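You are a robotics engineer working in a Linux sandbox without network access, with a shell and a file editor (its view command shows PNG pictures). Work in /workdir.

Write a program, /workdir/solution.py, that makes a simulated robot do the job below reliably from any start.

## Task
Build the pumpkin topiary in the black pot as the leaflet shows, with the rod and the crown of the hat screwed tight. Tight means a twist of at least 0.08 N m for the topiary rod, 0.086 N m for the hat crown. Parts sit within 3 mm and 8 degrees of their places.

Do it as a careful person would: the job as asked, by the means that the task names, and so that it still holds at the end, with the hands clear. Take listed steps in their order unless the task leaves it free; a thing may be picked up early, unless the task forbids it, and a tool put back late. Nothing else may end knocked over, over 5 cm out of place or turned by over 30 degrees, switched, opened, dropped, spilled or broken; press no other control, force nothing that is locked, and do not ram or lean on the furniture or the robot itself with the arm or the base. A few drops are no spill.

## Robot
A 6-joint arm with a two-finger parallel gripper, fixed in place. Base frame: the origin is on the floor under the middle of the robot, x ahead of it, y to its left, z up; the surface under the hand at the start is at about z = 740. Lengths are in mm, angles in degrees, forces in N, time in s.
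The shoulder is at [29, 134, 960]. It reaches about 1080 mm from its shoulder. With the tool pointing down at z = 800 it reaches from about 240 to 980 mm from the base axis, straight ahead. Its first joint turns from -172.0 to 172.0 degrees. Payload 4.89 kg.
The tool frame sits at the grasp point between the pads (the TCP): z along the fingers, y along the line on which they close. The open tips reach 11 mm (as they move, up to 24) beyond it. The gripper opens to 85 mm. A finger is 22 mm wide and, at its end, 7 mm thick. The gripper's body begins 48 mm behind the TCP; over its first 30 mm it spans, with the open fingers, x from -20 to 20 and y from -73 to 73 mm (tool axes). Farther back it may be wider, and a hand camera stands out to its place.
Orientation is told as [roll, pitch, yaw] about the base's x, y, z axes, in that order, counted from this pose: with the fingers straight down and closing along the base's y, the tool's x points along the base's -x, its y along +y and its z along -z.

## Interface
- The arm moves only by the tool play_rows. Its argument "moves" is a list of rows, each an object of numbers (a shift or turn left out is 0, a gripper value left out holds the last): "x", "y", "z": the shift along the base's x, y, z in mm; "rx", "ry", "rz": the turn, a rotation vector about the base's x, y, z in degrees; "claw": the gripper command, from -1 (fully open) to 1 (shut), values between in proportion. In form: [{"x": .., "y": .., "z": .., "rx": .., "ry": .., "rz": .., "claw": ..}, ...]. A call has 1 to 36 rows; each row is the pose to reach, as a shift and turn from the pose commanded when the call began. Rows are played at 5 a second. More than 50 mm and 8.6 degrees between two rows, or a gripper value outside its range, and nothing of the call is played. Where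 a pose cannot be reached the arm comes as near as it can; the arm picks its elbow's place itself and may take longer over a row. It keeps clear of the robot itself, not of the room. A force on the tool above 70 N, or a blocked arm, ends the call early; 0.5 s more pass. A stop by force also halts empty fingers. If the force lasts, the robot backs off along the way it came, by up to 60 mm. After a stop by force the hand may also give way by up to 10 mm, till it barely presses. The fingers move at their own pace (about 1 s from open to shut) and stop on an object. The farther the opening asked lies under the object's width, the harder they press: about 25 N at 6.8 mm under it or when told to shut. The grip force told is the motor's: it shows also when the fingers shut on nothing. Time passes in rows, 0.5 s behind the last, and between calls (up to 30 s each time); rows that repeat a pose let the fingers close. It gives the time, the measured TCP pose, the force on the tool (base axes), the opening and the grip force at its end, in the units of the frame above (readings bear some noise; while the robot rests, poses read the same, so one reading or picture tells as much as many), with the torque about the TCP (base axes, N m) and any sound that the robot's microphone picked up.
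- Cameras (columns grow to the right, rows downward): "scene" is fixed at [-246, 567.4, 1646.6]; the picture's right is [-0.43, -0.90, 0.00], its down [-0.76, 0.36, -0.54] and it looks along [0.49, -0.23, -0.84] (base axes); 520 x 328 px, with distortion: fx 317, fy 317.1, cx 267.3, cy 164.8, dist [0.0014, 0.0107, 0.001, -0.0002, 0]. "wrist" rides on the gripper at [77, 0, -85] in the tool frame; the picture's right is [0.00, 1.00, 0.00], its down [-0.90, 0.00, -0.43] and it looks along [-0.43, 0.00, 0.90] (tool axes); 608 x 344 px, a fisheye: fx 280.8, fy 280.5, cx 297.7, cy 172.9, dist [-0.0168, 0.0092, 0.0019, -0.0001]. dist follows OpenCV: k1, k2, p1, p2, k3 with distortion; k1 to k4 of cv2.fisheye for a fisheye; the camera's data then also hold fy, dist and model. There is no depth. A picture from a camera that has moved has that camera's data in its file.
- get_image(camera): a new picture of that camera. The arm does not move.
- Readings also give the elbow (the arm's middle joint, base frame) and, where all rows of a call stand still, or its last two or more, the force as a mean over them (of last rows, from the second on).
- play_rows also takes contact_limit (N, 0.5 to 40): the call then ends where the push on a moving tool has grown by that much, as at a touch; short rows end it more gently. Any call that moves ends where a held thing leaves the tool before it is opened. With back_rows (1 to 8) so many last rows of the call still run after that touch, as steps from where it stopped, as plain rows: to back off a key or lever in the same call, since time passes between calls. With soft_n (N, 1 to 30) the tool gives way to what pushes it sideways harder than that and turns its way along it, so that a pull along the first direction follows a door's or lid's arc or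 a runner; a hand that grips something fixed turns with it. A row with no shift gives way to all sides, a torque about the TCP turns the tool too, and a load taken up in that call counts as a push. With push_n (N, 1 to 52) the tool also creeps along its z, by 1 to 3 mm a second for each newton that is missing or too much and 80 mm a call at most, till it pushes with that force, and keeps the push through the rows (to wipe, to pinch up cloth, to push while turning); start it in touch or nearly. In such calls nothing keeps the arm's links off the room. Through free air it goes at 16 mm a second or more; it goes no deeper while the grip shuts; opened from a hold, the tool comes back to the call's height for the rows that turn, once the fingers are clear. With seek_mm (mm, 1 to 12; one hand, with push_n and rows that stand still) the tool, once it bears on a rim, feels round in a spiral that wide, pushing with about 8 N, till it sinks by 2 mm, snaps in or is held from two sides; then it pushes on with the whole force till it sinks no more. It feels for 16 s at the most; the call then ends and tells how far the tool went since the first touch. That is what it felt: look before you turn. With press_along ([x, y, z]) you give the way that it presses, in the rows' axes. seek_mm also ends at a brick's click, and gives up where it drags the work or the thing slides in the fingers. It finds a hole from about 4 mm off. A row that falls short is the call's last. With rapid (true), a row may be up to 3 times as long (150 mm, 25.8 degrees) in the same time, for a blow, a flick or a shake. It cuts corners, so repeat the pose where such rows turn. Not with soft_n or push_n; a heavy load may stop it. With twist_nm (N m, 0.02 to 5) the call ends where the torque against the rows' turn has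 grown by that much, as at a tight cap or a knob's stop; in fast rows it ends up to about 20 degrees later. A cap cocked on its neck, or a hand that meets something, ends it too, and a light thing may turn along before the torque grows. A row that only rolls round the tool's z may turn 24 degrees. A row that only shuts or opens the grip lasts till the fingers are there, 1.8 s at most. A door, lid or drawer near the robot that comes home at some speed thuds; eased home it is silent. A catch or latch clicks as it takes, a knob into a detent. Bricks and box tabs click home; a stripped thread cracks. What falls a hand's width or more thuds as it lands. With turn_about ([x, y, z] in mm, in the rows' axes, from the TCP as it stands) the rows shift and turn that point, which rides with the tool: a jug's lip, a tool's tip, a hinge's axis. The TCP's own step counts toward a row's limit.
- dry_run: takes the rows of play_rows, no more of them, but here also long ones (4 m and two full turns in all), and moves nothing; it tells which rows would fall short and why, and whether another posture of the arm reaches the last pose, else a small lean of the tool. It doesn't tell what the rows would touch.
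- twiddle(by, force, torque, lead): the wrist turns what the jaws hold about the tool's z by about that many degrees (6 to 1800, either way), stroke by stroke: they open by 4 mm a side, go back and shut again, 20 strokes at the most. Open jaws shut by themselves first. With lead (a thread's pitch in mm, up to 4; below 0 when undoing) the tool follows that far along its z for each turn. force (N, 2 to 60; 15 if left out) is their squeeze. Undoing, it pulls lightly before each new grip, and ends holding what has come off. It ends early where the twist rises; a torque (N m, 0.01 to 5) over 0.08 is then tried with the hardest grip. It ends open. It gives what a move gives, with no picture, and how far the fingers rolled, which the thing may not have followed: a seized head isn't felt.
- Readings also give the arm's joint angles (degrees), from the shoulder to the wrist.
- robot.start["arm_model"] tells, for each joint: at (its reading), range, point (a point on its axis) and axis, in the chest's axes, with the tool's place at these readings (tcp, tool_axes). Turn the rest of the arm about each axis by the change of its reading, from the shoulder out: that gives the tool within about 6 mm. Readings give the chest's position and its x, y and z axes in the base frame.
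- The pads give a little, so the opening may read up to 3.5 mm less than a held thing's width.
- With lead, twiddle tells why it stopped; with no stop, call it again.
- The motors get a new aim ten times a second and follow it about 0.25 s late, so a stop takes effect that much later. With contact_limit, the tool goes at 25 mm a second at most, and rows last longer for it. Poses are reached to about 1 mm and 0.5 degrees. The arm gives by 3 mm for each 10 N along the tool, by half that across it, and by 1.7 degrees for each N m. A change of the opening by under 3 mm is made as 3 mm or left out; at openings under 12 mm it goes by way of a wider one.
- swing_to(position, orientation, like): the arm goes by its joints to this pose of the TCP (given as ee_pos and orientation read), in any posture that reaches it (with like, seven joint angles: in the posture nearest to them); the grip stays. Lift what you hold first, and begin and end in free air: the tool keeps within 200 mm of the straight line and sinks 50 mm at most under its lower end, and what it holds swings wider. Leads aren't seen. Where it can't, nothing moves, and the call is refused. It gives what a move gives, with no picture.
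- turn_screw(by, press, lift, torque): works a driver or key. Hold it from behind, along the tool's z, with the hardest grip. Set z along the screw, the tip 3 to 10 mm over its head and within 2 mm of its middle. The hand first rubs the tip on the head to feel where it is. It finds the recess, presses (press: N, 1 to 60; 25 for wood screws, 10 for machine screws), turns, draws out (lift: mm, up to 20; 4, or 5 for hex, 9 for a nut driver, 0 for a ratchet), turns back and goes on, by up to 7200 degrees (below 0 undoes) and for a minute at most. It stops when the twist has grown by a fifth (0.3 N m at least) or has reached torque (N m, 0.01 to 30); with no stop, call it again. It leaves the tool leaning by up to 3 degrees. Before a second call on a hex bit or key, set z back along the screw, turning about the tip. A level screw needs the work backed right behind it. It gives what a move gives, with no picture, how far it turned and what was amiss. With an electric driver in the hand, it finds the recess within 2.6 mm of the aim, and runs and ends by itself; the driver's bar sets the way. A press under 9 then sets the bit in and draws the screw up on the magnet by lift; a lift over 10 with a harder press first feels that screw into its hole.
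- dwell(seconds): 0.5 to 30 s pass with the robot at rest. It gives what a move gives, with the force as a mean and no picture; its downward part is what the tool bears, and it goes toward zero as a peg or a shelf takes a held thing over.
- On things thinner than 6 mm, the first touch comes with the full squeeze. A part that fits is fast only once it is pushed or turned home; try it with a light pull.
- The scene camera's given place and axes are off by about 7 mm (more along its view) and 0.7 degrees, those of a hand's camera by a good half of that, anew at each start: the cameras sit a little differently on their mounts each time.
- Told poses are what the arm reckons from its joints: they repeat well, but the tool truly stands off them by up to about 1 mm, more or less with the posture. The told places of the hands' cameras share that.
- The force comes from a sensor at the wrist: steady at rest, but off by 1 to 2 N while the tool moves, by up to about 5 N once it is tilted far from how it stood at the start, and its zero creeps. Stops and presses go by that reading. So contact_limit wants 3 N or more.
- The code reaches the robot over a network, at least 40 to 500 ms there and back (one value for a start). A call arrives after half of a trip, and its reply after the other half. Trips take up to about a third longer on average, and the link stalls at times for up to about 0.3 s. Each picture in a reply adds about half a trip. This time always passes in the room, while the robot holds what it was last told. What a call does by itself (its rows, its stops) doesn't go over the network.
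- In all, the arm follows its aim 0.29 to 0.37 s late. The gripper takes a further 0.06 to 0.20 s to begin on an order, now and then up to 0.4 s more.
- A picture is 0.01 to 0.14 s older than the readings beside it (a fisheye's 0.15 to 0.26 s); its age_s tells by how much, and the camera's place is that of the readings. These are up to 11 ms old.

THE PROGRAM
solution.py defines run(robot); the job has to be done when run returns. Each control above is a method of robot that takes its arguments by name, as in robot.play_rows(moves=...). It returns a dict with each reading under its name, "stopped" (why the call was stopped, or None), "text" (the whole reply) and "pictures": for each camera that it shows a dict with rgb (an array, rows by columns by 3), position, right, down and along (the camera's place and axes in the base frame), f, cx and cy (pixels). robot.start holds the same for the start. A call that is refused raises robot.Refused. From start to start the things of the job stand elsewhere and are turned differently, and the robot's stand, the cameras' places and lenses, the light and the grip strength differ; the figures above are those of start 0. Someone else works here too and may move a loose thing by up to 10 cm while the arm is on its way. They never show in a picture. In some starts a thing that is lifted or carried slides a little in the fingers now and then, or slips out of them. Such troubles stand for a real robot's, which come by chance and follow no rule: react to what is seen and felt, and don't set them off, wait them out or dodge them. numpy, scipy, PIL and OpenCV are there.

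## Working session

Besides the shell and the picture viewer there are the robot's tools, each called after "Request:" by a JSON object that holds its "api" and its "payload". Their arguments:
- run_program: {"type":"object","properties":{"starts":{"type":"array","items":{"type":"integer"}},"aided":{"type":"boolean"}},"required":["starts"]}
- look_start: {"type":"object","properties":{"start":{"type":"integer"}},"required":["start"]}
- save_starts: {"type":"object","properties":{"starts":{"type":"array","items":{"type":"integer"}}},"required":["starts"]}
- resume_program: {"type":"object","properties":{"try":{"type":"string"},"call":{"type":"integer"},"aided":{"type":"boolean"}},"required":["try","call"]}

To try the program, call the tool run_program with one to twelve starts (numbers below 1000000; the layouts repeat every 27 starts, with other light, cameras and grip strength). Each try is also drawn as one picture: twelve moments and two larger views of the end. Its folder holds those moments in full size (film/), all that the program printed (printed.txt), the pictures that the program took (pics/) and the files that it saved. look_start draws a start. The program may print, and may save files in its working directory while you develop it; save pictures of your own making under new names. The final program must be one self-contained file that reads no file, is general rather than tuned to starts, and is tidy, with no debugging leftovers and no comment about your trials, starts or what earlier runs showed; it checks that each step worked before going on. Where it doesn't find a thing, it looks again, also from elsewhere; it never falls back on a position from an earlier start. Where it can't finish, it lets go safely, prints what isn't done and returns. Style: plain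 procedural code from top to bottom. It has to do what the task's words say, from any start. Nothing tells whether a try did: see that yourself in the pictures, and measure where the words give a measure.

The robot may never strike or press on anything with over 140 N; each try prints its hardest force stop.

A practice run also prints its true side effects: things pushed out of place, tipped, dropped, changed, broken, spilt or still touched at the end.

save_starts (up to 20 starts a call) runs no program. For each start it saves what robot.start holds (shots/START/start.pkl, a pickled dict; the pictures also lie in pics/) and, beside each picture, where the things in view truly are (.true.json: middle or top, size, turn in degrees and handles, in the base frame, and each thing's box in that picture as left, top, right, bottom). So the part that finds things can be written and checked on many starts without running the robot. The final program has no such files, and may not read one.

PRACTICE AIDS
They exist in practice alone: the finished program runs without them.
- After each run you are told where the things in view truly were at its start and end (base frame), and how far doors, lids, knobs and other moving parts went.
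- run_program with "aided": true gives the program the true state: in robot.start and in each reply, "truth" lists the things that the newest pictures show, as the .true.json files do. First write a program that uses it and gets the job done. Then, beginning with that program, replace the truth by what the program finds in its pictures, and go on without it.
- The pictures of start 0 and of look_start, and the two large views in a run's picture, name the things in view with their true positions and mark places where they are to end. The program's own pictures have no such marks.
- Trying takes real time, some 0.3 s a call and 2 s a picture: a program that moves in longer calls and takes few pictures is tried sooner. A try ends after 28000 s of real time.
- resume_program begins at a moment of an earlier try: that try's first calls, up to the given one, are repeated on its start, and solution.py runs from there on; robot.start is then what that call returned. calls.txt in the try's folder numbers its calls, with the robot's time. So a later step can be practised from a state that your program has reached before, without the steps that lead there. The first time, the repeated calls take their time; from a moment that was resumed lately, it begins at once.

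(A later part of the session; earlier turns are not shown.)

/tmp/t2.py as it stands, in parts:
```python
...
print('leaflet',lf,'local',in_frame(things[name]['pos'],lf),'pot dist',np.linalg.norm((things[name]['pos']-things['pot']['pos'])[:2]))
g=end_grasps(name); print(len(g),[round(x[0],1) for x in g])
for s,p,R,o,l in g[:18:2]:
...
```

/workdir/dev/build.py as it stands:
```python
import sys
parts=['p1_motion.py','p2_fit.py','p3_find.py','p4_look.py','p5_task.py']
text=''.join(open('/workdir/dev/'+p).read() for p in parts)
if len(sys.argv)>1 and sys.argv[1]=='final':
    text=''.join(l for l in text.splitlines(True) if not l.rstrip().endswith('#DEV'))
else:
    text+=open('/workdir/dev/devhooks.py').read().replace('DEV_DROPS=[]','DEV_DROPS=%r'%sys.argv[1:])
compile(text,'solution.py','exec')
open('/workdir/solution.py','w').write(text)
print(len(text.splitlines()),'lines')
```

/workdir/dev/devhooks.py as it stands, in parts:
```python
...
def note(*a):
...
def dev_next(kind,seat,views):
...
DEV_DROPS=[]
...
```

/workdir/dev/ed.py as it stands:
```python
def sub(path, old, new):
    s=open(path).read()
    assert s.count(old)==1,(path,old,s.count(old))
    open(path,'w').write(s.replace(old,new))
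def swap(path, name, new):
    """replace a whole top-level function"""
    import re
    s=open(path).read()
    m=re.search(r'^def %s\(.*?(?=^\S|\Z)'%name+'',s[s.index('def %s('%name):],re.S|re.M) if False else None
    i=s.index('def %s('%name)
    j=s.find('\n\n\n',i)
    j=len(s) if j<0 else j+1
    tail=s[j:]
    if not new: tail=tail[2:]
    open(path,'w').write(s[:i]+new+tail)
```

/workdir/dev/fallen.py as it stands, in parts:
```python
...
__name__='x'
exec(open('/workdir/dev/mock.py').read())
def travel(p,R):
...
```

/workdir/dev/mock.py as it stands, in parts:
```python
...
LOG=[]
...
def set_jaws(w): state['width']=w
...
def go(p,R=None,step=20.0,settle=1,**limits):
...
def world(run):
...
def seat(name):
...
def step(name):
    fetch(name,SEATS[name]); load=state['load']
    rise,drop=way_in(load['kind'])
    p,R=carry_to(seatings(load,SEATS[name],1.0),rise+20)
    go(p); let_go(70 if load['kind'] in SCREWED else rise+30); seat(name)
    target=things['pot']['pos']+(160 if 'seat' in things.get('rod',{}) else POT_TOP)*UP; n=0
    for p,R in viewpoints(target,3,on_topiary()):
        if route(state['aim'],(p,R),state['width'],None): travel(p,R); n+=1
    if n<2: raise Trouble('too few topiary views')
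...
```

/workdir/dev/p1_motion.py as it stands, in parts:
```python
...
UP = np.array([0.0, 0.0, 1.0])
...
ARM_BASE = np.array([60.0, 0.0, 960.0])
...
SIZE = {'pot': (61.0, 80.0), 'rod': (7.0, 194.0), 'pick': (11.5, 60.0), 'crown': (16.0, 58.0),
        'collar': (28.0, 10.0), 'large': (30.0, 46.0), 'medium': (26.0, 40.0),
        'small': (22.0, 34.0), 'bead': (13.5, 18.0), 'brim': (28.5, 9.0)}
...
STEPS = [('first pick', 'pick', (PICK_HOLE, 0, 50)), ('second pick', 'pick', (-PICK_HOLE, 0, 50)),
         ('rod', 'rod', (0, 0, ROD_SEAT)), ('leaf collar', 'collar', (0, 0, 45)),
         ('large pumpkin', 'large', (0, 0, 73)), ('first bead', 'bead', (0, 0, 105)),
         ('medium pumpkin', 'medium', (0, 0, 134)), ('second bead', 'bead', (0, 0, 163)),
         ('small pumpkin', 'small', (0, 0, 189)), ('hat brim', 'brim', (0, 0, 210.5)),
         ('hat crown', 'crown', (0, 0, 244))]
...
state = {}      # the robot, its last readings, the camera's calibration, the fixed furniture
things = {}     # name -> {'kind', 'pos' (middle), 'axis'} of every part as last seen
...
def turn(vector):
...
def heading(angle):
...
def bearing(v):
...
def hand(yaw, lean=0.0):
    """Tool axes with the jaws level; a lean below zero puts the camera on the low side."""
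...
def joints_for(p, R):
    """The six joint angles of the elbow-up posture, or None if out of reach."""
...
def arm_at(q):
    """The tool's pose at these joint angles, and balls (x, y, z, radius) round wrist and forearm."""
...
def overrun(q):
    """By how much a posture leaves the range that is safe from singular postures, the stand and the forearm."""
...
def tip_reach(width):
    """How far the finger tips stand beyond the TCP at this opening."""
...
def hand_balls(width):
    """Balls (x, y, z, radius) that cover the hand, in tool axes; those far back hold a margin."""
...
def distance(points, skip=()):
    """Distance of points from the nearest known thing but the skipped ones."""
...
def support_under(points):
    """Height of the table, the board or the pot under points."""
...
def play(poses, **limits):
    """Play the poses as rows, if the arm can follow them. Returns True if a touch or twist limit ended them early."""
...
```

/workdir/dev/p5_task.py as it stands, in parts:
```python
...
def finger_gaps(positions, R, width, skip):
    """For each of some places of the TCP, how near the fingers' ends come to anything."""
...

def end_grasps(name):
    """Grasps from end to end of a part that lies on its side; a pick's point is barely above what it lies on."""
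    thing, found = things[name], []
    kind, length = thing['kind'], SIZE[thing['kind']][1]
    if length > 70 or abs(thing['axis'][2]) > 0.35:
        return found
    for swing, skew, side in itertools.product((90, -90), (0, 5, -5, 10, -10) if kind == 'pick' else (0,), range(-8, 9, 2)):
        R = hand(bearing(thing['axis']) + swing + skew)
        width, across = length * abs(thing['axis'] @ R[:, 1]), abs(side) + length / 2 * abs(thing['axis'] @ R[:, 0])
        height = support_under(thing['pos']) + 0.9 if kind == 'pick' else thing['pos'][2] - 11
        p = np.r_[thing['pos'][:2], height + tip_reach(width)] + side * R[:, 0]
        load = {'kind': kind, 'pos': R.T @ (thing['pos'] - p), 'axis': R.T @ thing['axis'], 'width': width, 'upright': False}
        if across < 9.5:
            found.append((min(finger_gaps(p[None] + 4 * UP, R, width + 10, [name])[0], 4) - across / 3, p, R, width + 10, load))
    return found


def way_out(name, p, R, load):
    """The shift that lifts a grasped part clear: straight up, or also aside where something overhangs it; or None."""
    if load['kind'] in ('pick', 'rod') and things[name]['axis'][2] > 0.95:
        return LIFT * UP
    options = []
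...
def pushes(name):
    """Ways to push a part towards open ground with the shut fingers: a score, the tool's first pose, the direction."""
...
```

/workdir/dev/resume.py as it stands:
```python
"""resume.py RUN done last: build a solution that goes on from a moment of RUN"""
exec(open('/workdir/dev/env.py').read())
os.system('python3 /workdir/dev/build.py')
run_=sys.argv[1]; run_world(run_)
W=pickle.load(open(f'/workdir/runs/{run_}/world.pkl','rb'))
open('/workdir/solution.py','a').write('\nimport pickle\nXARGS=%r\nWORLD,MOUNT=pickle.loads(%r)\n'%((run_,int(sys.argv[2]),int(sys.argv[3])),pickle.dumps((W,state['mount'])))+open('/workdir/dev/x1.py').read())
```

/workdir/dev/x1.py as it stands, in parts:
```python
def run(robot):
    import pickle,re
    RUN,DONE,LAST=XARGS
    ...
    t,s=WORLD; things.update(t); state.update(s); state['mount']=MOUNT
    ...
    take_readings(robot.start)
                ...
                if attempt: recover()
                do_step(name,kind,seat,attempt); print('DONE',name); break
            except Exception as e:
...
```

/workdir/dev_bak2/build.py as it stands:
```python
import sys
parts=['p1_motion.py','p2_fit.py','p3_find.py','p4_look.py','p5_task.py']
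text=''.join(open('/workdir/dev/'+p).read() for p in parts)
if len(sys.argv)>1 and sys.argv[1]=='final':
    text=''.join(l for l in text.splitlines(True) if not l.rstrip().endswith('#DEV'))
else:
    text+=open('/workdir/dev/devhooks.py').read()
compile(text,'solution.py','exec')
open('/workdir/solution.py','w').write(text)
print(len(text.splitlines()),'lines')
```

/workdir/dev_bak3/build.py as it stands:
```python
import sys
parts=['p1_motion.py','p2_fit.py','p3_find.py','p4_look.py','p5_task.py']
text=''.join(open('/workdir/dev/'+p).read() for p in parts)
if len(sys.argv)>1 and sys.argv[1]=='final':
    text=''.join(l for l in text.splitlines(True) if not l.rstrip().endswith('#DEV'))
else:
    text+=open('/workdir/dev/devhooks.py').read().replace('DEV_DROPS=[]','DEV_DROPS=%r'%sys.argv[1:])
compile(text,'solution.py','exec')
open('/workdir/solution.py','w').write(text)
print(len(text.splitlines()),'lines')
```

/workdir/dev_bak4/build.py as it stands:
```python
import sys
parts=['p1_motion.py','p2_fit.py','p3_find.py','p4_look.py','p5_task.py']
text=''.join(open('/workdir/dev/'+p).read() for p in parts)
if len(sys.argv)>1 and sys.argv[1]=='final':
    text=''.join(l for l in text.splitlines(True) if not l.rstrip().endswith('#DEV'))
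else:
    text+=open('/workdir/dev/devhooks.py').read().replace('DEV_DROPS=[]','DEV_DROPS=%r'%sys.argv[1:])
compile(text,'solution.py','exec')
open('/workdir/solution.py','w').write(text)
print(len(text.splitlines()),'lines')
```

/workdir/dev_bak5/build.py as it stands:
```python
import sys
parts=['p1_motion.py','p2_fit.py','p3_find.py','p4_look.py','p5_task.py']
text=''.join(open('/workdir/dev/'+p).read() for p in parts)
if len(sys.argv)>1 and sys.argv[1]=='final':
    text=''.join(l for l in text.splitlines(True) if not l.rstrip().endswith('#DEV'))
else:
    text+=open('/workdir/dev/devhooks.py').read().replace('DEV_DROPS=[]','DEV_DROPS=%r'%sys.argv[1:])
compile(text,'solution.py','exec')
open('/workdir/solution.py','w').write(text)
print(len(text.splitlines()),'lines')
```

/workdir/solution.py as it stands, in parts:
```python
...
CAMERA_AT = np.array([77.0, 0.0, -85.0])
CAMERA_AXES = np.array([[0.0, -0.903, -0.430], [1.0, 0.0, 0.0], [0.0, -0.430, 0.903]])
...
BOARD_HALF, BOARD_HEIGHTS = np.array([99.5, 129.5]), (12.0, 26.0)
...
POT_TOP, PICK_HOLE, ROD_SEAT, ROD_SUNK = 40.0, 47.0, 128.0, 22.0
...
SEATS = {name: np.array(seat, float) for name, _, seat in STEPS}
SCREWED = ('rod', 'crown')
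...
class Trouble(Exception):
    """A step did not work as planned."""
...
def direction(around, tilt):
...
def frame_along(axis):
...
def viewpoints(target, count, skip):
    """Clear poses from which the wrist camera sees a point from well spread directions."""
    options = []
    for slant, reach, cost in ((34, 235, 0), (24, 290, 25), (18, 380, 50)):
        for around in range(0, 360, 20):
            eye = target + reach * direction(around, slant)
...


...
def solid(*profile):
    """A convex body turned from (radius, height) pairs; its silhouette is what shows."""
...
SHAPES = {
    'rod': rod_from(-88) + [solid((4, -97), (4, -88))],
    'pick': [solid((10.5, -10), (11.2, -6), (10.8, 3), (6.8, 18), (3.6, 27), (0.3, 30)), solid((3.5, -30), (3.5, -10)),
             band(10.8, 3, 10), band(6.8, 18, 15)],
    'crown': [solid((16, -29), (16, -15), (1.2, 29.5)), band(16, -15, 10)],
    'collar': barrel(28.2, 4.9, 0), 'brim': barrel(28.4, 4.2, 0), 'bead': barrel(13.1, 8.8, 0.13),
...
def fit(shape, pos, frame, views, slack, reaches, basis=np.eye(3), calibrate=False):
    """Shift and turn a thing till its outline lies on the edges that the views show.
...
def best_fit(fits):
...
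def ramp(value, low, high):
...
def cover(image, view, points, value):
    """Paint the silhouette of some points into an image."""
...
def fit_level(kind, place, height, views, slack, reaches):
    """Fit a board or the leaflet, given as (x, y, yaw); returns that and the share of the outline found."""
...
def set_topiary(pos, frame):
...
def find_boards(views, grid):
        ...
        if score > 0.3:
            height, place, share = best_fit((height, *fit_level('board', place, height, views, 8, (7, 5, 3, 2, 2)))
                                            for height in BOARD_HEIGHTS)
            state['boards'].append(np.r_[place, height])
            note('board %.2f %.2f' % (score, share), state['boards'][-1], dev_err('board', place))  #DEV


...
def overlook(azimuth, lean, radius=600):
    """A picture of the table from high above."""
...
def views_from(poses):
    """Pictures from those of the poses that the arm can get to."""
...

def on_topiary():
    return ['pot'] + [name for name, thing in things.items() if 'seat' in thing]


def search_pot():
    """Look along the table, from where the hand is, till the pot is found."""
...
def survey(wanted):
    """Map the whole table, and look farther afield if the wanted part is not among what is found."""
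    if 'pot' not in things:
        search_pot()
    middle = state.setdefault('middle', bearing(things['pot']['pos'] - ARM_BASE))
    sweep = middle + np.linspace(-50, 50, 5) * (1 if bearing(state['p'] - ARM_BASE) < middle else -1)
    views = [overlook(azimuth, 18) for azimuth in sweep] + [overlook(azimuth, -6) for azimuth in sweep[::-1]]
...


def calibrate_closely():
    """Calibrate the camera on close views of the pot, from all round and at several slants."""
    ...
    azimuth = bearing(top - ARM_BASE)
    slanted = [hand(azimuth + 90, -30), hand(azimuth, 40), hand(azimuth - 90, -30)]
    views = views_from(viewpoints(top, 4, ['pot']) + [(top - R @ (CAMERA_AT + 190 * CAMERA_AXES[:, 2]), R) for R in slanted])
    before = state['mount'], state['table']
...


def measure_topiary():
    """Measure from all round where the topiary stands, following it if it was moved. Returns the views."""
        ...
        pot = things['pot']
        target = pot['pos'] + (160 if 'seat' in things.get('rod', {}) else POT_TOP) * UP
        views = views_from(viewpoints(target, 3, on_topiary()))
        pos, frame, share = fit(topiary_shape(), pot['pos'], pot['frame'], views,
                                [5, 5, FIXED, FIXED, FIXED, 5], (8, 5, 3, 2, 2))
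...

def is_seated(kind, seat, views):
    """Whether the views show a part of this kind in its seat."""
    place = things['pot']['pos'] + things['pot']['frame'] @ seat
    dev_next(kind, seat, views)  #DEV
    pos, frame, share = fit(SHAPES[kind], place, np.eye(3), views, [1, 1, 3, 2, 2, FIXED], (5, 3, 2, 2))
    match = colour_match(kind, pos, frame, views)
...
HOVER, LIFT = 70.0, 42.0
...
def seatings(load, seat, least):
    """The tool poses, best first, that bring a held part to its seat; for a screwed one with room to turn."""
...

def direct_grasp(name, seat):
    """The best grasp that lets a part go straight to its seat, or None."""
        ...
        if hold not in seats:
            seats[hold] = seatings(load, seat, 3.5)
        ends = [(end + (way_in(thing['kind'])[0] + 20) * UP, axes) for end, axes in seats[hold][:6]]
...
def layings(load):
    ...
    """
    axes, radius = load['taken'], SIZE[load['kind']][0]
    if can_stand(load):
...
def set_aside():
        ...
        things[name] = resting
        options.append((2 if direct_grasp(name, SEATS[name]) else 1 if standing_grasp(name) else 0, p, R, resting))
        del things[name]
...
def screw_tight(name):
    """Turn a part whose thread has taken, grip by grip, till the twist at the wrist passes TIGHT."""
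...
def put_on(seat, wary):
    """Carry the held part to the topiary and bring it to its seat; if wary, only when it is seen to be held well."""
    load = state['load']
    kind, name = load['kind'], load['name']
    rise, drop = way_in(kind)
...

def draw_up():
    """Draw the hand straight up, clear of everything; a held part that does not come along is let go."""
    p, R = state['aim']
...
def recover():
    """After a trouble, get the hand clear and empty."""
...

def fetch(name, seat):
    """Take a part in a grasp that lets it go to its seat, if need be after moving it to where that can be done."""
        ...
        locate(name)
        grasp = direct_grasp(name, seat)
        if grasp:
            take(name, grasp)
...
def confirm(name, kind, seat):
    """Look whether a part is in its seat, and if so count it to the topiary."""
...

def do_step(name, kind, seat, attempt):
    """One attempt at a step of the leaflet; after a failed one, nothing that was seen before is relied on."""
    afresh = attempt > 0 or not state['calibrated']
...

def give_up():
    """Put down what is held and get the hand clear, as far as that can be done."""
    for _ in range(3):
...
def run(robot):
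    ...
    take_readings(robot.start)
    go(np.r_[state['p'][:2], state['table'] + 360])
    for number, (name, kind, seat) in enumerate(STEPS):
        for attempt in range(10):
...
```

```bash
cd /workdir; python3 - <<'E'
import sys; sys.path.insert(0,'dev')
from ed import *
swap('dev/p5_task.py','end_grasps','''def end_grasps(name):
    """Grasps from end to end of a part that lies on its side; a pick's point is barely above what it lies on."""
    thing, found = things[name], []
    kind, (radius, length) = thing['kind'], SIZE[thing['kind']]
    if length > 70 or abs(thing['axis'][2]) > 0.35:
        return found
    slants = [(skew, 0) for skew in (0, 5, -5, 10, -10)] if kind == 'pick' else [(0, lean) for lean in range(-45, 46, 15)]
    for swing, (skew, lean), side in itertools.product((90, -90), slants, range(-8, 9, 2)):
        R = hand(bearing(thing['axis']) + swing + skew, lean)
        width, across = length * abs(thing['axis'] @ R[:, 1]), abs(side) + length / 2 * abs(thing['axis'] @ R[:, 0])
        if kind == 'pick':
            beyond = thing['pos'][2] - support_under(thing['pos']) - 0.9
        else:
            beyond = 11 if length > radius else -8
        p = thing['pos'] + (beyond - tip_reach(width)) * R[:, 2] + side * R[:, 0]
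        load = {'kind': kind, 'pos': R.T @ (thing['pos'] - p), 'axis': R.T @ thing['axis'], 'width': width, 'upright': False}
        if across < 9.5:
            gap = finger_gaps(p[None] + 4 * UP, R, width + 10, [name])[0]
            found.append((min(gap, 4) - across / 3 - abs(lean) / 30, p, R, width + 10, load))
    return found
''')
E
cat >> /tmp/t2.py <<'E'
print(len(list(pushes(name))))
LOG.clear(); step(name); print(LOG)
E
sed -i '/^g=end/,/^    print(round(bear/d' /tmp/t2.py; python3 /tmp/t2.py
```

```text
leaflet [573.66 667.95 -40.36] local [ -46.14 -116.58] pot dist 155.88856151050396
0Traceback (most recent call last):
  File "/tmp/t2.py", line 11, in <module>
    LOG.clear(); step(name); print(LOG)
                 ~~~~^^^^^^
  File "<string>", line 36, in step
  File "p5_task.py", line 589, in fetch
    nudge(name)
    ~~~~~^^^^^^
  File "p5_task.py", line 291, in nudge
    raise Trouble('the fingers cannot get at the %s' % name)
x.Trouble: the fingers cannot get at the leaf collar
```

```bash
cd /workdir; sed -i '$d' /tmp/t2.py; cat >> /tmp/t2.py <<'E'
g=end_grasps(name)
for s,p,R,o,l in g:
    if abs(l['pos'][0])>0.1: continue
    q=joints_for(p,R)
    if q is None: print('none'); continue
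    b=hand_balls(o); d=distance(p+b[:,:3]@R.T,[name])-b[:,3]; a=arm_at(q)[2]; e=distance(a[:,:3],[name])-a[:,3]
    e2=distance(a[:,:3],[name,'rod'])-a[:,3]
    print(round(bearing(R[:,0])),R[:,2].round(2),round(d.min(),1),b[d.argmin()],round(e.min()),e.argmin(),round(e2.min()),q.round(),overrun(q))
E
python3 /tmp/t2.py
```

```text
leaflet [573.66 667.95 -40.36] local [ -46.14 -116.58] pot dist 155.88856151050396
0
-122 [ 0.38  0.6  -0.71] -40.6 [  83.    0. -103.   24.] -21 0 23 [ 42.  46. 113. 202.  79. -11.] 0.0
-122 [ 0.27  0.42 -0.87] -11.1 [  83.    0. -103.   24.] -38 0 40 [ 43.  40. 106. 176.  83. -13.] 0.0
-122 [ 0.14  0.22 -0.97] -8.4 [  83.    0. -103.   24.] -56 2 79 [ 45.  40.  95. 150.  87. -13.] 0.0
-122 [-0. -0. -1.] 16.6 [-11.   -17.    23.95   0.  ] -22 3 91 [ 46.  44.  81. 125.  90. -12.] 0.0
-122 [-0.14 -0.22 -0.97] -7.8 [-52. -14. -90.   8.] 25 0 25 [ 47.  52.  62. 100.  93. -10.] 0.0
-122 [-0.27 -0.42 -0.87] -42.5 [ -38.    0. -107.   25.] -46 0 -46 [48. 65. 37. 72. 95. -9.] 0.0
none
none
58 [-0.27 -0.42 -0.87] -86.0 [  83.    0. -103.   24.] -46 0 -46 [ 48.  65.  37.  72.  95. 171.] 3.469656026290437
58 [-0.14 -0.22 -0.97] -49.0 [  83.    0. -103.   24.] 25 0 25 [ 47.  52.  62. 100.  93. 170.] 1.7113667313502106
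58 [ 0.  0. -1.] -8.7 [  83.    0. -103.   24.] -22 3 91 [ 46.  44.  81. 125.  90. 168.] 0.3123394553431069
58 [ 0.14  0.22 -0.97] 20.0 [11.   17.   23.95  0.  ] -56 2 79 [ 45.  40.  95. 150.  87. 167.] 0.0
58 [ 0.27  0.42 -0.87] -10.4 [ -38.    0. -107.   25.] -38 0 40 [ 43.  40. 106. 176.  83. 167.] 0.0
58 [ 0.38  0.6  -0.71] -29.3 [   0.    0. -122.   46.] -21 0 23 [ 42.  46. 113. 202.  79. 169.] 0.5517293164519117
```

```bash
cd /workdir; sed -i 's/\[(0, lean) for lean in range(-45, 46, 15)\]/[(0, lean) for lean in range(-44, 45, 4)]/' dev/p5_task.py; sed -i '/^g=end/,$d' /tmp/t2.py; echo 'LOG.clear(); step(name); print(LOG)' >> /tmp/t2.py; python3 /tmp/t2.py; python3 dev/resume.py 045_start13 3 4 >/dev/null
```

```text
leaflet [573.66 667.95 -40.36] local [ -46.14 -116.58] pot dist 155.88856151050396
0
['take leaf collar lean None slant 8 w 10.00 20.00', 'take leaf collar lean -64 slant 26 w 56.00 70.00']
```

Request:
{"api": "resume_program", "payload": {"try": "045_start13", "call": 756, "aided": true}}

```text
start 13: the program ran to its end; ended at 1700 s after 145 calls; force stops 0; side effects: none; picture: runs/047_start13/film.png
truly, at the start (base frame, mm): topiary pot middle [357.0, 494.0, 780.0], turned 17.0 degrees; leaf collar middle [286.0, 663.0, 757.0], turned -51.0 degrees; large bored pumpkin middle [45.0, 694.0, 768.0], turned 41.0 degrees; spacer bead middle [189.0, 715.0, 761.0], turned -107.0 degrees; medium bored pumpkin middle [119.0, 530.0, 772.0], turned -46.0 degrees; spacer bead middle [172.0, 563.0, 761.0], turned 39.0 degrees; small bored pumpkin middle [521.0, 291.0, 783.0], turned -54.0 degrees; hat brim middle [-17.0, 635.0, 751.0], turned -131.0 degrees; candy corn pick middle [591.0, 137.0, 751.0], turned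 168.0 degrees; candy corn pick middle [336.0, 201.0, 751.0], turned 87.0 degrees; topiary rod middle [642.0, 261.0, 841.0], turned -54.0 degrees; hat crown middle [452.0, 242.0, 795.0], turned -54.0 degrees; topiary fittings board middle [547.0, 254.0, 753.0], turned -54.0 degrees
truly, at the end (base frame, mm): topiary pot middle [357.0, 494.0, 780.0], turned 17.0 degrees; leaf collar middle [358.0, 495.0, 825.0], turned -140.0 degrees; large bored pumpkin middle [45.0, 694.0, 768.0], turned 41.0 degrees; spacer bead middle [189.0, 715.0, 761.0], turned -107.0 degrees; medium bored pumpkin middle [119.0, 530.0, 772.0], turned -46.0 degrees; spacer bead middle [172.0, 563.0, 761.0], turned 39.0 degrees; small bored pumpkin middle [521.0, 291.0, 783.0], turned -54.0 degrees; hat brim middle [-17.0, 635.0, 751.0], turned -131.0 degrees; candy corn pick middle [402.0, 508.0, 830.0], turned -35.0 degrees; candy corn pick middle [312.0, 481.0, 830.0], turned -100.0 degrees; topiary rod middle [357.0, 494.0, 908.0], turned 10.0 degrees; hat crown middle [452.0, 242.0, 795.0], turned -54.0 degrees; topiary parts board middle [146.0, 624.0, 746.0], turned -46.0 degrees; topiary leaflet middle [573.0, 667.0, 873.0], turned -40.0 degrees
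DONE leaf collar
```

```bash
cd /workdir; cp -r dev dev_bak6; cat > dev/shifted.py <<'E'
"""planner on perturbed layouts: shifted.py seed count"""
import sys
ARGS=sys.argv[1:]; sys.argv=['x']
exec(open('/workdir/dev/fallen.py').read())
runs=sorted({int(r.split('start')[1])%27:r for r in sorted(os.path.basename(os.path.dirname(f)) for f in glob.glob('/workdir/runs/0[2-4]*/world.pkl'))}.values())
if not ARGS:
    for r in runs:
        world(r); d=things['pot']['pos']-ARM_BASE
        print(r,'r %.0f az %.0f'%(np.hypot(*d[:2]),bearing(d)),'far %.0f near %.0f'%tuple(f(np.linalg.norm((t['pos']-ARM_BASE)[:2]) for t in things.values()) for f in (max,min)),len(things),end=' | ')
    sys.exit()
for seed in range(int(ARGS[0]),int(ARGS[0])+int(ARGS[1])):
    rng=np.random.default_rng(seed); run=runs[rng.integers(len(runs))]; world(run)
    pot=things['pot']['pos'].copy(); a=rng.uniform(-12,12); sh=np.r_[rng.uniform(-50,50,2),0]; T=turn([0,0,a])
    mv=lambda p: pot+sh+T@(p-pot)
    for t in things.values(): t['pos']=mv(t['pos']); t['axis']=T@t['axis']
    things['pot']['frame']=turn([0,0,rng.uniform(0,180)])
    for b in state['boards']+[state['leaflet']]: b[:2]=mv(np.r_[b[:2],780])[:2]; b[2]+=a
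    LOG.clear(); t0=time.time(); bad=[]
    for name,kind,_ in STEPS:
        if name not in things: seat(name); continue
        d=things[name]['pos']-ARM_BASE
        try: step(name)
        except Trouble as e:
            bad.append('%s r%.0f: %s'%(name,np.hypot(*d[:2]),e)); state['load']=None; state['width']=85; seat(name); play([(np.r_[ARM_BASE[:2],1100]+600*heading(45),hand(45))])
    d=things['pot']['pos']-ARM_BASE
    print(seed,run,'r %.0f az %.0f'%(np.hypot(*d[:2]),bearing(d)),'takes',sum(l.startswith('take') for l in LOG),'nudges',sum(l.startswith('nudge') for l in LOG),bad,'%.0fs'%(time.time()-t0),flush=True)
E
python3 dev/shifted.py; echo; (OMP_NUM_THREADS=1 timeout 550 python3 dev/shifted.py 0 40 > /tmp/s0.txt 2>&1 &) ; OMP_NUM_THREADS=1 timeout 550 python3 dev/shifted.py 100 40 > /tmp/s1.txt 2>&1; sleep 3; cat /tmp/s0.txt /tmp/s1.txt | wc -l; cat /tmp/s0.txt /tmp/s1.txt | grep -v "\[\]"
```

```text
030_start14 r 470 az 49 far 698 near 390 12 | 030_start16 r 573 az 50 far 763 near 448 12 | 033_start21 r 563 az 52 far 742 near 406 12 | 039_start17 r 435 az 61 far 762 near 405 12 | 040_start19 r 673 az 62 far 849 near 497 12 | 040_start22 r 465 az 44 far 732 near 440 12 | 040_start23 r 638 az 38 far 783 near 498 12 | 040_start24 r 568 az 53 far 775 near 399 12 | 040_start26 r 617 az 54 far 765 near 527 12 | 042_start1000 r 446 az 61 far 803 near 414 12 | 043_start1003 r 605 az 56 far 867 near 462 12 | 043_start1005 r 660 az 45 far 784 near 478 12 | 043_start1007 r 445 az 47 far 786 near 408 12 | 043_start1008 r 573 az 38 far 722 near 532 12 | 043_start1010 r 552 az 34 far 814 near 487 12 | 043_start1011 r 601 az 65 far 805 near 417 12 | 044_start0 r 507 az 54 far 724 near 299 12 | 044_start2 r 563 az 49 far 817 near 496 12 | 044_start20 r 541 az 47 far 779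 near 418 12 | 044_start5 r 496 az 48 far 694 near 397 12 | 045_start10 r 703 az 58 far 1009 near 568 12 | 045_start13 r 577 az 59 far 726 near 341 12 | 045_start18 r 507 az 53 far 745 near 502 12 | 045_start25 r 431 az 50 far 760 near 347 12 | 045_start3 r 459 az 19 far 723 near 372 12 | 045_start7 r 482 az 54 far 734 near 320 12 | 
17
```

```bash
cd /workdir; cat /tmp/s0.txt /tmp/s1.txt | cut -c1-90 | head -5; (OMP_NUM_THREADS=1 nohup python3 dev/shifted.py 200 45 > /tmp/s2.txt 2>&1 &) ; (OMP_NUM_THREADS=1 nohup python3 dev/shifted.py 300 45 > /tmp/s3.txt 2>&1 &); python3 dev/build.py final; python3 -m pyflakes solution.py 2>&1 | head; awk 'length>120 {print FILENAME":"FNR": "length}' dev/p[1-5]*.py | wc -l; awk 'length>120' solution.py | wc -l; python3 - <<'E'
import ast,re
s=open('/workdir/solution.py').read(); t=ast.parse(s)
for n in t.body:
    names=[n.name] if isinstance(n,(ast.FunctionDef,ast.ClassDef)) else [x.id for tg in getattr(n,'targets',[]) for x in ast.walk(tg) if isinstance(x,ast.Name)]
    for x in names:
        if len(re.findall(r'\b'+x+r'\b',s))<2: print('unused',x)
for f in ast.walk(t):
    if isinstance(f,ast.FunctionDef):
        loads={x.id for x in ast.walk(f) if isinstance(x,ast.Name) and isinstance(x.ctx,ast.Load)}
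        st={x.id for x in ast.walk(f) if isinstance(x,ast.Name) and isinstance(x.ctx,ast.Store)}|{a.arg for a in f.args.args}
        if st-loads-{'_'}: print(f.name,st-loads-{'_'})
E
awk 'length>120 {print FNR": "$0}' solution.py
```

```text
0 045_start18 r 441 az 54 takes 11 nudges 0 [] 62s
1 043_start1007 r 457 az 54 takes 11 nudges 0 [] 74s
2 045_start13 r 560 az 54 takes 13 nudges 0 [] 68s
3 045_start13 r 600 az 57 takes 13 nudges 0 [] 62s
4 044_start20 r 546 az 40 takes 12 nudges 0 [] 66s
1747 lines
python3.13: No module named pyflakes
32
24
find_pot {'share'}
find_boards {'share'}
435:             for swing, lean, extra in ((0, 0, 0), (50, 0, 12), (-50, 0, 12), (0, -15, 20), (55, -15, 30), (-55, -15, 30)):
669:     'brown': lambda red, yellow, light: ramp(yellow - 0.5 * light, 0.2, 0.8) * ramp(yellow, 0.2, 0.3) * ramp(yellow, 0.9, 0.7),
689:         bodies.append(thing['pos'] + solid((radius + 2, -length / 2), (radius + 2, length / 2))[0] @ frame_along(thing['axis']).T)
771:     pos, frame, share = best_fit(fit(shape, pos, turn([0, 0, near + yaw]), views, slack, (4, 2, 2)) for yaw in range(-90, 90, 6))
840:     return [(floor + length / 2 * UP, UP)] + [(middle, direction(a, tilt)) for tilt, step in leaning for a in range(0, 360, step)]
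845:     masks = [cover(np.zeros(view['rgb'].shape[:2], np.uint8), view, pos + SHAPES[kind][0][0] @ frame.T, 1) for view in views]
861:     """Refit a lying rod with its ends moved at random or swapped, since its shadow and its other end look much alike."""
879:     pos, frame, share = best_fit(fit(SHAPES[kind], pos, frame, views, slack, (4, 3, 2, 2)) for pos, frame, _ in rough[:4])
890:         if view is not old and np.linalg.norm(view['position'] - old['position']) < 6 and view['along'] @ old['along'] > 0.999:
1023:         views += [overlook(azimuth, 0, 760) for azimuth in sweep] + [overlook(azimuth, 30, 560) for azimuth in sweep[::-1]]
1034:     views = views_from(viewpoints(top, 4, ['pot']) + [(top - R @ (CAMERA_AT + 190 * CAMERA_AXES[:, 2]), R) for R in slanted])
1139:                 found.append(({'kind': kind, 'pos': pos, 'axis': axis, 'lean': lean, 'width': width, 'upright': upright},
1158:         offsets, qualities = np.array([load['pos'] for load, _ in options]), np.array([quality for _, quality in options])
1171:                     found.append((scores[best] - (slant / 90) ** 2 - (min(abs(lean), 64) / 130) ** 2 - 0.5 * abs(across[2]),
1182:     slants = [(skew, 0) for skew in (0, 5, -5, 10, -10)] if kind == 'pick' else [(0, lean) for lean in range(-44, 45, 4)]
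1191:         load = {'kind': kind, 'pos': R.T @ (thing['pos'] - p), 'axis': R.T @ thing['axis'], 'width': width, 'upright': False}
1327:             along = [(p + step * way - back * R[:, 2], R) for step, back in ((18, 0), (36, 0), (54, 0), (44, 35), (44, HOVER))]
1335:     return state['load'] is not None and state['reply']['grip_force'] > 5 and abs(state['width'] - state['load']['width']) < 4
1339:     """Look how the held part lies in the fingers, and follow it if it has slid. Returns the share of it that was found."""
1363:     pos, frame, share = fit(SHAPES[kind], thing['pos'], frame_along(thing['axis']), [view], [2, 2, 2, 1, 1, 1], (5, 3, 2))
1372:     state['load'] = dict(load, pos=state['R'].T @ (thing['pos'] - state['p']) * [1, 0, 1], name=name, taken=state['R'], fresh=True)
1451:             bed = floor + (radius + 12) * UP + np.linspace(-0.55, 0.55, 12)[:, None] * SIZE[load['kind']][1] * lying * [1, 1, 0]
1454:                 yield p, R, {'kind': load['kind'], 'pos': floor + (radius if load['kind'] == 'rod' else -foot) * UP, 'axis': lying}
1556:     """Open the fingers, wind the wrist back and grip the screwed part again. Returns the twist read with a free hand."""
```

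```bash
cd /workdir; for f in runs/0[1-4]*/log.txt; do awk -v f=$(dirname $f | xargs basename) '/ grip /{g=$1; last="grip"} / hover /{h=$1} /locate/{n=$4" "$5} /in hand|thread touch|turned|holds| touch |in at|slid to|stroke/{last=$3} /left the tool/{print f, n, "since grip", $1-g, "since hover", $1-h, "after", last} /SLID/{print f, n, "SLID", $1-g}' $f; done | grep -v "0[01][0-9]_" | cut -c1-100; cat /tmp/s2.txt /tmp/s3.txt | wc -l
```

```text
022_start1 first pick SLID 9
022_start1 rod 4 SLID 13
022_start10 second pick SLID 11
022_start2 first pick since grip 3 since hover 12 after grip
022_start2 first pick SLID 10
022_start2 second pick SLID 9
022_start4 first pick SLID 15
022_start6 first pick SLID 10
022_start7 first pick SLID 12
022_start7 second pick SLID 15
030_start13 second pick since grip 2 since hover 10 after grip
030_start13 second pick since grip 4 since hover 13 after grip
030_start16 leaf collar SLID 10
030_start17 leaf collar SLID 9
030_start17 second bead since grip 4 since hover 11 after grip
030_start19 large pumpkin since grip 6 since hover 15 after grip
033_start0 first pick since grip 2 since hover 10 after grip
033_start0 second pick since grip 5 since hover 14 after grip
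033_start21 hat brim since grip 9 since hover 16 after grip
038_start24 first pick since grip 7 since hover 15 after grip
038_start24 first pick since grip 19 since hover 26 after grip
040_start24 first pick since grip 236 since hover 7 after 
040_start24 first pick since grip 5 since hover 13 after grip
042_start1001 first pick since grip 9 since hover 16 after grip
044_start0 second bead SLID 12
044_start0 hat brim SLID 15
045_start18 hat brim since grip 9 since hover 17 after grip
0
```

```bash
cd /workdir; python3 - <<'E'
import sys; sys.path.insert(0,'dev')
from ed import *
P1,P3,P4,P5=['dev/p%s.py'%n for n in ('1_motion','3_find','4_look','5_task')]
swap(P4,'on_topiary','''def on_topiary():
    return [name for name, thing in things.items() if name in ('pot', 'supposed') or 'seat' in thing]
''')
sub(P4,"""        target = pot['pos'] + (160 if 'seat' in things.get('rod', {}) else POT_TOP) * UP
        views = views_from(viewpoints(target, 3, on_topiary()))
""","""        tall = any(things[name]['kind'] == 'rod' for name in on_topiary())
        views = views_from(viewpoints(pot['pos'] + (160 if tall else POT_TOP) * UP, 3, on_topiary()))
""")
sub(P4,"""    if 'pot' not in things:
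        search_pot()
""","""    if 'pot' not in things:
        go(np.r_[state['p'][:2], state['table'] + 360])
        search_pot()
""")
sub(P4,"    dev_next(kind, seat, views)  #DEV\n","")
swap(P5,'confirm','''def confirm(name, kind, rises):
    """Look whether a part is at one of some rises above its seat, and if so count it to the topiary."""
    pot, seats = things['pot'], [SEATS[name] + rise * UP for rise in rises]
    things['supposed'] = {'kind': kind, 'pos': pot['pos'] + pot['frame'] @ seats[-1], 'axis': UP}
    try:
        views = measure_topiary()
    finally:
        del things['supposed']
    if not any(is_seated(kind, seat, views) for seat in seats):
        return False
    things[name] = {'kind': kind, 'axis': UP, 'seat': SEATS[name]}
    set_topiary(things['pot']['pos'], things['pot']['frame'])
    return True
''')
swap(P5,'do_step','''def do_step(name, kind, attempt):
    """One attempt at a step of the leaflet; after a failed one, nothing that was seen before is relied on."""
    there = state['brought'] == name and confirm(name, kind, (0, 4, 8) if kind in SCREWED else (0,))
    if there and kind not in SCREWED:
        return
    if not there:
        if attempt > 0 or not state['calibrated']:
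            survey(name)
        if not state['calibrated']:
            calibrate_closely()
        if 'seat' not in things.get(name, {}):
            fetch(name)
            state['brought'] = name
            put_on(SEATS[name], wary=attempt < 2)
    if kind in SCREWED:
        screw_tight(name)
    if not confirm(name, kind, (0,)):
        raise Trouble('the %s is not in its seat' % name)
''')
sub(P5,"def fetch(name, seat):","def fetch(name):")
sub(P5,"grasp = direct_grasp(name, seat)\n","grasp = direct_grasp(name)\n")
sub(P5,"def direct_grasp(name, seat):","def direct_grasp(name):")
sub(P5,"seats[hold] = seatings(load, seat, 3.5)","seats[hold] = seatings(load, SEATS[name], 3.5)")
sub(P5,"2 if direct_grasp(name, SEATS[name]) else","2 if direct_grasp(name) else")
swap(P5,'give_up','''def withdraw():
    """Put down what is held and get the hand clear, as far as that can be done."""
    for _ in range(3):
        try:
            recover()
            return
        except Exception as trouble:
            print('While letting go:', trouble)
''')
sub(P5,"""    go(np.r_[state['p'][:2], state['table'] + 360])
    for number, (name, kind, seat) in enumerate(STEPS):""","""    for number, (name, kind, _) in enumerate(STEPS):""")
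sub(P5,"do_step(name, kind, seat, attempt)\n                note","do_step(name, kind, attempt)\n                note")
sub(P5,"            give_up()\n","            withdraw()\n")
sub(P5,"    draw_up()\n    print('The topiary","    withdraw()\n    print('The topiary")
sub('dev/mock.py',"fetch(name,SEATS[name])","fetch(name)")
sub('dev/x1.py',"do_step(name,kind,seat,attempt)","do_step(name,kind,attempt)")

# long lines
sub(P1,"""    options = []
    for slant, reach, cost in""","""    options = []
    turns = ((0, 0, 0), (50, 0, 12), (-50, 0, 12), (0, -15, 20), (55, -15, 30), (-55, -15, 30))
    for slant, reach, cost in""")
sub(P1,"for swing, lean, extra in ((0, 0, 0), (50, 0, 12), (-50, 0, 12), (0, -15, 20), (55, -15, 30), (-55, -15, 30)):","for swing, lean, extra in turns:")
sub(P3,"""ramp(yellow - 0.5 * light, 0.2, 0.8) * ramp(yellow, 0.2, 0.3) * ramp(yellow, 0.9, 0.7),""","""(ramp(yellow - 0.5 * light, 0.2, 0.8)
                                         * ramp(yellow, 0.2, 0.3) * ramp(yellow, 0.9, 0.7)),""")
sub(P3,"""        bodies.append(thing['pos'] + solid((radius + 2, -length / 2), (radius + 2, length / 2))[0] @ frame_along(thing['axis']).T)""","""        drum = solid((radius + 2, -length / 2), (radius + 2, length / 2))[0]
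        bodies.append(thing['pos'] + drum @ frame_along(thing['axis']).T)""")
sub(P3,"""    pos, frame, share = best_fit(fit(shape, pos, turn([0, 0, near + yaw]), views, slack, (4, 2, 2)) for yaw in range(-90, 90, 6))
    note('find_pot %.2f %.2f' % (score, share), pos)  #DEV
""","""    pos, frame, _ = best_fit(fit(shape, pos, turn([0, 0, near + yaw]), views, slack, (4, 2, 2))
                             for yaw in range(-90, 90, 6))
    note('find_pot %.2f %.2f' % (score, _), pos)  #DEV
""")
sub(P3,"""            height, place, share = best_fit((height, *fit_level('board', place, height, views, 8, (7, 5, 3, 2, 2)))
                                            for height in BOARD_HEIGHTS)""","""            height, place, _ = best_fit((height, *fit_level('board', place, height, views, 8, (7, 5, 3, 2, 2)))
                                        for height in BOARD_HEIGHTS)""")
sub(P3,"note('board %.2f %.2f' % (score, share)","note('board %.2f %.2f' % (score, _)")
sub(P3,"""    return [(floor + length / 2 * UP, UP)] + [(middle, direction(a, tilt)) for tilt, step in leaning for a in range(0, 360, step)]""","""    tilted = [(middle, direction(a, tilt)) for tilt, step in leaning for a in range(0, 360, step)]
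    return [(floor + length / 2 * UP, UP)] + tilted""")
sub(P3,"""    masks = [cover(np.zeros(view['rgb'].shape[:2], np.uint8), view, pos + SHAPES[kind][0][0] @ frame.T, 1) for view in views]""","""    body = pos + SHAPES[kind][0][0] @ frame.T
    masks = [cover(np.zeros(view['rgb'].shape[:2], np.uint8), view, body, 1) for view in views]""")
sub(P3,"Refit a lying rod with its ends moved at random or swapped, since its shadow and its other end look much alike.","Refit a lying rod with its ends moved at random or swapped, since its shadow and its two ends look alike.")
sub(P3,"""best_fit(fit(SHAPES[kind], pos, frame, views, slack, (4, 3, 2, 2)) for pos, frame, _ in rough[:4])""","""best_fit(fit(SHAPES[kind], pos, frame, views, slack, (4, 3, 2, 2))
                                 for pos, frame, _ in rough[:4])""")
sub(P3,"""        if view is not old and np.linalg.norm(view['position'] - old['position']) < 6 and view['along'] @ old['along'] > 0.999:""","""        alike = np.linalg.norm(view['position'] - old['position']) < 6 and view['along'] @ old['along'] > 0.999
        if alike and view is not old:""")
sub(P4,"""        views += [overlook(azimuth, 0, 760) for azimuth in sweep] + [overlook(azimuth, 30, 560) for azimuth in sweep[::-1]]""","""        views += [overlook(azimuth, 0, 760) for azimuth in sweep]
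        views += [overlook(azimuth, 30, 560) for azimuth in sweep[::-1]]""")
sub(P4,"""    slanted = [hand(azimuth + 90, -30), hand(azimuth, 40), hand(azimuth - 90, -30)]
    views = views_from(viewpoints(top, 4, ['pot']) + [(top - R @ (CAMERA_AT + 190 * CAMERA_AXES[:, 2]), R) for R in slanted])""","""    slanted = [(top - R @ (CAMERA_AT + 190 * CAMERA_AXES[:, 2]), R)
               for R in (hand(azimuth + 90, -30), hand(azimuth, 40), hand(azimuth - 90, -30))]
    views = views_from(viewpoints(top, 4, ['pot']) + slanted)""")
sub(P5,"""                found.append(({'kind': kind, 'pos': pos, 'axis': axis, 'lean': lean, 'width': width, 'upright': upright},
                              quality - 0.08 * below))""","""                load = {'kind': kind, 'pos': pos, 'axis': axis, 'lean': lean, 'width': width, 'upright': upright}
                found.append((load, quality - 0.08 * below))""")
sub(P5,"""        offsets, qualities = np.array([load['pos'] for load, _ in options]), np.array([quality for _, quality in options])""","""        offsets = np.array([load['pos'] for load, _ in options])
        qualities = np.array([quality for _, quality in options])""")
sub(P5,"""                    found.append((scores[best] - (slant / 90) ** 2 - (min(abs(lean), 64) / 130) ** 2 - 0.5 * abs(across[2]),
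                                  positions[best] + aside * across, R, width + spare, options[best][0]))""","""                    score = scores[best] - (slant / 90) ** 2 - (min(abs(lean), 64) / 130) ** 2 - 0.5 * abs(across[2])
                    found.append((score, positions[best] + aside * across, R, width + spare, options[best][0]))""")
sub(P5,"""    slants = [(skew, 0) for skew in (0, 5, -5, 10, -10)] if kind == 'pick' else [(0, lean) for lean in range(-44, 45, 4)]
    for swing, (skew, lean), side in itertools.product((90, -90), slants, range(-8, 9, 2)):""","""    skews, leans = ((0, 5, -5, 10, -10), (0,)) if kind == 'pick' else ((0,), range(-44, 45, 4))
    for swing, skew, lean, side in itertools.product((90, -90), skews, leans, range(-8, 9, 2)):""")
sub(P5,"""'axis': R.T @ thing['axis'], 'width': width, 'upright': False}""","""'axis': R.T @ thing['axis'],
                'width': width, 'upright': False}""")
sub(P5,"""            along = [(p + step * way - back * R[:, 2], R) for step, back in ((18, 0), (36, 0), (54, 0), (44, 35), (44, HOVER))]""","""            along = [(p + step * way - back * R[:, 2], R)
                     for step, back in ((18, 0), (36, 0), (54, 0), (44, 35), (44, HOVER))]""")
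sub(P5,"""    return state['load'] is not None and state['reply']['grip_force'] > 5 and abs(state['width'] - state['load']['width']) < 4""","""    load = state['load']
    return load is not None and state['reply']['grip_force'] > 5 and abs(state['width'] - load['width']) < 4""")
sub(P5,"Look how the held part lies in the fingers, and follow it if it has slid. Returns the share of it that was found.","Look how the held part lies in the fingers, and follow it if it has slid. Returns the share of it found.")
sub(P5,"""frame_along(thing['axis']), [view], [2, 2, 2, 1, 1, 1], (5, 3, 2))""","""frame_along(thing['axis']), [view],
                            [2, 2, 2, 1, 1, 1], (5, 3, 2))""")
sub(P5,"""    state['load'] = dict(load, pos=state['R'].T @ (thing['pos'] - state['p']) * [1, 0, 1], name=name, taken=state['R'], fresh=True)""","""    in_hand = state['R'].T @ (thing['pos'] - state['p']) * [1, 0, 1]
    state['load'] = dict(load, pos=in_hand, name=name, taken=state['R'], fresh=True)""")
sub(P5,"axes, radius = load['taken'], SIZE[load['kind']][0]","axes, (radius, length) = load['taken'], SIZE[load['kind']]")
sub(P5,"[:, None] * SIZE[load['kind']][1] * lying * [1, 1, 0]","[:, None] * length * lying * [1, 1, 0]")
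sub(P5,"""                yield p, R, {'kind': load['kind'], 'pos': floor + (radius if load['kind'] == 'rod' else -foot) * UP, 'axis': lying}""","""                middle = floor + (radius if load['kind'] == 'rod' else -foot) * UP
                yield p, R, {'kind': load['kind'], 'pos': middle, 'axis': lying}""")
sub(P5,"Open the fingers, wind the wrist back and grip the screwed part again. Returns the twist read with a free hand.","Open the fingers, wind the wrist back and grip the screwed part again. Returns the twist sensor's zero.")
open('dev/devhooks.py','a').write('''
def _drop_here(tag):
    load=state['load']
    if load and tag+load['name'] in DEV_DROPS:
        DEV_DROPS.remove(tag+load['name']); set_jaws(state['width']+10); note('DROPPED',load['name']); raise Trouble('test drop')
_twist,_feel_in=twist,feel_in
def twist(*a,**k):
    _drop_here('at '); return _twist(*a,**k)
def feel_in(*a):
    _drop_here('at '); return _feel_in(*a)
''')
E
python3 dev/build.py final; awk 'length>120 {print FNR": "$0}' solution.py; python3 dev/build.py 'at second pick' 'at rod' 'at leaf collar' 'at medium pumpkin' 'at second bead' 'at hat brim' 'at hat crown'; cat /tmp/s2.txt /tmp/s3.txt | wc -l;  cat /tmp/s2.txt /tmp/s3.txt | grep -v "\[\]"
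```

```text
1770 lines
1883 lines
3
```

Request:
{"api": "run_program", "payload": {"starts": [4,12], "aided": true}}

```text
start 4: the program ran to its end; ended at 2323 s after 1479 calls; force stops 0; side effects: none; picture: runs/048_start4/film.png
truly, at the start (base frame, mm): topiary pot middle [399.0, 502.0, 780.0], turned -141.0 degrees; leaf collar middle [336.0, 770.0, 753.0], turned -56.0 degrees; large bored pumpkin middle [256.0, 717.0, 775.0], turned 124.0 degrees; spacer bead middle [118.0, 698.0, 761.0], turned -98.0 degrees; medium bored pumpkin middle [195.0, 513.0, 763.0], turned -66.0 degrees; spacer bead middle [81.0, 627.0, 754.0], turned -122.0 degrees; small bored pumpkin middle [571.0, 340.0, 783.0], turned -45.0 degrees; hat brim middle [247.0, 848.0, 755.0], turned -108.0 degrees; candy corn pick middle [750.0, 284.0, 751.0], turned -74.0 degrees; candy corn pick middle [503.0, 133.0, 751.0], turned -68.0 degrees; topiary rod middle [695.0, 328.0, 841.0], turned -45.0 degrees; hat crown middle [510.0, 280.0, 795.0], turned -45.0 degrees; topiary parts board middle [212.0, 694.0, 746.0], turned -45.0 degrees
truly, at the end (base frame, mm): topiary pot middle [399.0, 501.0, 780.0], turned -142.0 degrees; leaf collar middle [397.0, 500.0, 990.0], turned 109.0 degrees; large bored pumpkin middle [256.0, 717.0, 775.0], turned 124.0 degrees; spacer bead middle [118.0, 698.0, 761.0], turned -98.0 degrees; medium bored pumpkin middle [195.0, 513.0, 763.0], turned -66.0 degrees; spacer bead middle [81.0, 627.0, 754.0], turned -122.0 degrees; small bored pumpkin middle [571.0, 340.0, 783.0], turned -45.0 degrees; hat brim middle [247.0, 848.0, 755.0], turned -108.0 degrees; candy corn pick middle [361.0, 471.0, 830.0], turned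 -100.0 degrees; candy corn pick middle [435.0, 529.0, 830.0], turned -31.0 degrees; topiary rod middle [399.0, 501.0, 908.0], turned -135.0 degrees; hat crown middle [510.0, 280.0, 795.0], turned -45.0 degrees; topiary fittings board middle [602.0, 307.0, 753.0], turned -45.0 degrees; topiary leaflet middle [667.0, 708.0, 873.0], turned -53.0 degrees
While putting on the second pick: test drop
While putting on the rod: test drop
While putting on the leaf collar: test drop
While putting on the leaf collar: the leaf collar is nowhere to be seen
While putting on the leaf collar: the leaf collar is nowhere to be seen
While putting on the leaf collar: the leaf collar is nowhere to be seen
While putting on the leaf collar: the leaf collar is nowhere to be seen
While putting on the leaf collar: the leaf collar is nowhere to be seen
While putting on the leaf collar: the leaf collar is nowhere to be seen
While putting on the leaf collar: the leaf collar is not where it was
While putting on the leaf collar: the leaf collar is nowhere to be seen
While putting on the leaf collar: the leaf collar is nowhere to be seen
Not done: leaf collar, large pumpkin, first bead, medium pumpkin, second bead, small pumpkin, hat brim, hat crown

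start 12: the program ran to its end; ended at 1825 s after 1085 calls; force stops 0; side effects: none; picture: runs/048_start12/film.png
truly, at the start (base frame, mm): topiary pot middle [318.0, 543.0, 780.0], turned -102.0 degrees; leaf collar middle [245.0, 709.0, 757.0], turned -44.0 degrees; large bored pumpkin middle [2.0, 613.0, 775.0], turned 143.0 degrees; spacer bead middle [70.0, 805.0, 749.0], turned -122.0 degrees; medium bored pumpkin middle [49.0, 492.0, 766.0], turned -48.0 degrees; spacer bead middle [164.0, 624.0, 761.0], turned -39.0 degrees; small bored pumpkin middle [456.0, 309.0, 783.0], turned -45.0 degrees; hat brim middle [13.0, 746.0, 744.0], turned -64.0 degrees; candy corn pick middle [693.0, 228.0, 752.0], turned 59.0 degrees; candy corn pick middle [396.0, 479.0, 752.0], turned -64.0 degrees; topiary rod middle [580.0, 298.0, 841.0], turned -45.0 degrees; hat crown middle [396.0, 249.0, 795.0], turned -45.0 degrees; topiary parts board middle [125.0, 655.0, 746.0], turned -39.0 degrees
truly, at the end (base frame, mm): topiary pot middle [317.0, 544.0, 780.0], turned -103.0 degrees; leaf collar middle [317.0, 544.0, 825.0], turned -94.0 degrees; large bored pumpkin middle [317.0, 543.0, 853.0], turned 42.0 degrees; spacer bead middle [318.0, 544.0, 943.0], turned 148.0 degrees; medium bored pumpkin middle [317.0, 544.0, 914.0], turned 74.0 degrees; spacer bead middle [317.0, 545.0, 885.0], turned -158.0 degrees; small bored pumpkin middle [317.0, 544.0, 969.0], turned -21.0 degrees; hat brim middle [317.0, 544.0, 990.0], turned -100.0 degrees; candy corn pick middle [327.0, 590.0, 830.0], turned 82.0 degrees; candy corn pick middle [307.0, 498.0, 830.0], turned -25.0 degrees; hat crown middle [317.0, 544.0, 1024.0], turned -166.0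 degrees; topiary leaflet middle [527.0, 687.0, 873.0], turned -48.0 degrees; topiary parts board middle [125.0, 655.0, 746.0], turned -39.0 degrees
While putting on the second pick: test drop
While putting on the rod: test drop
 917 #88 SLID -41.57 [-0.7 0.0 -0.7] [-0.7 0.0 -0.7]
While putting on the leaf collar: test drop
While putting on the medium pumpkin: test drop
While putting on the second bead: test drop
While putting on the hat brim: test drop
While putting on the hat crown: the hat crown is not where it was
While putting on the hat crown: test drop
The topiary is built.
```

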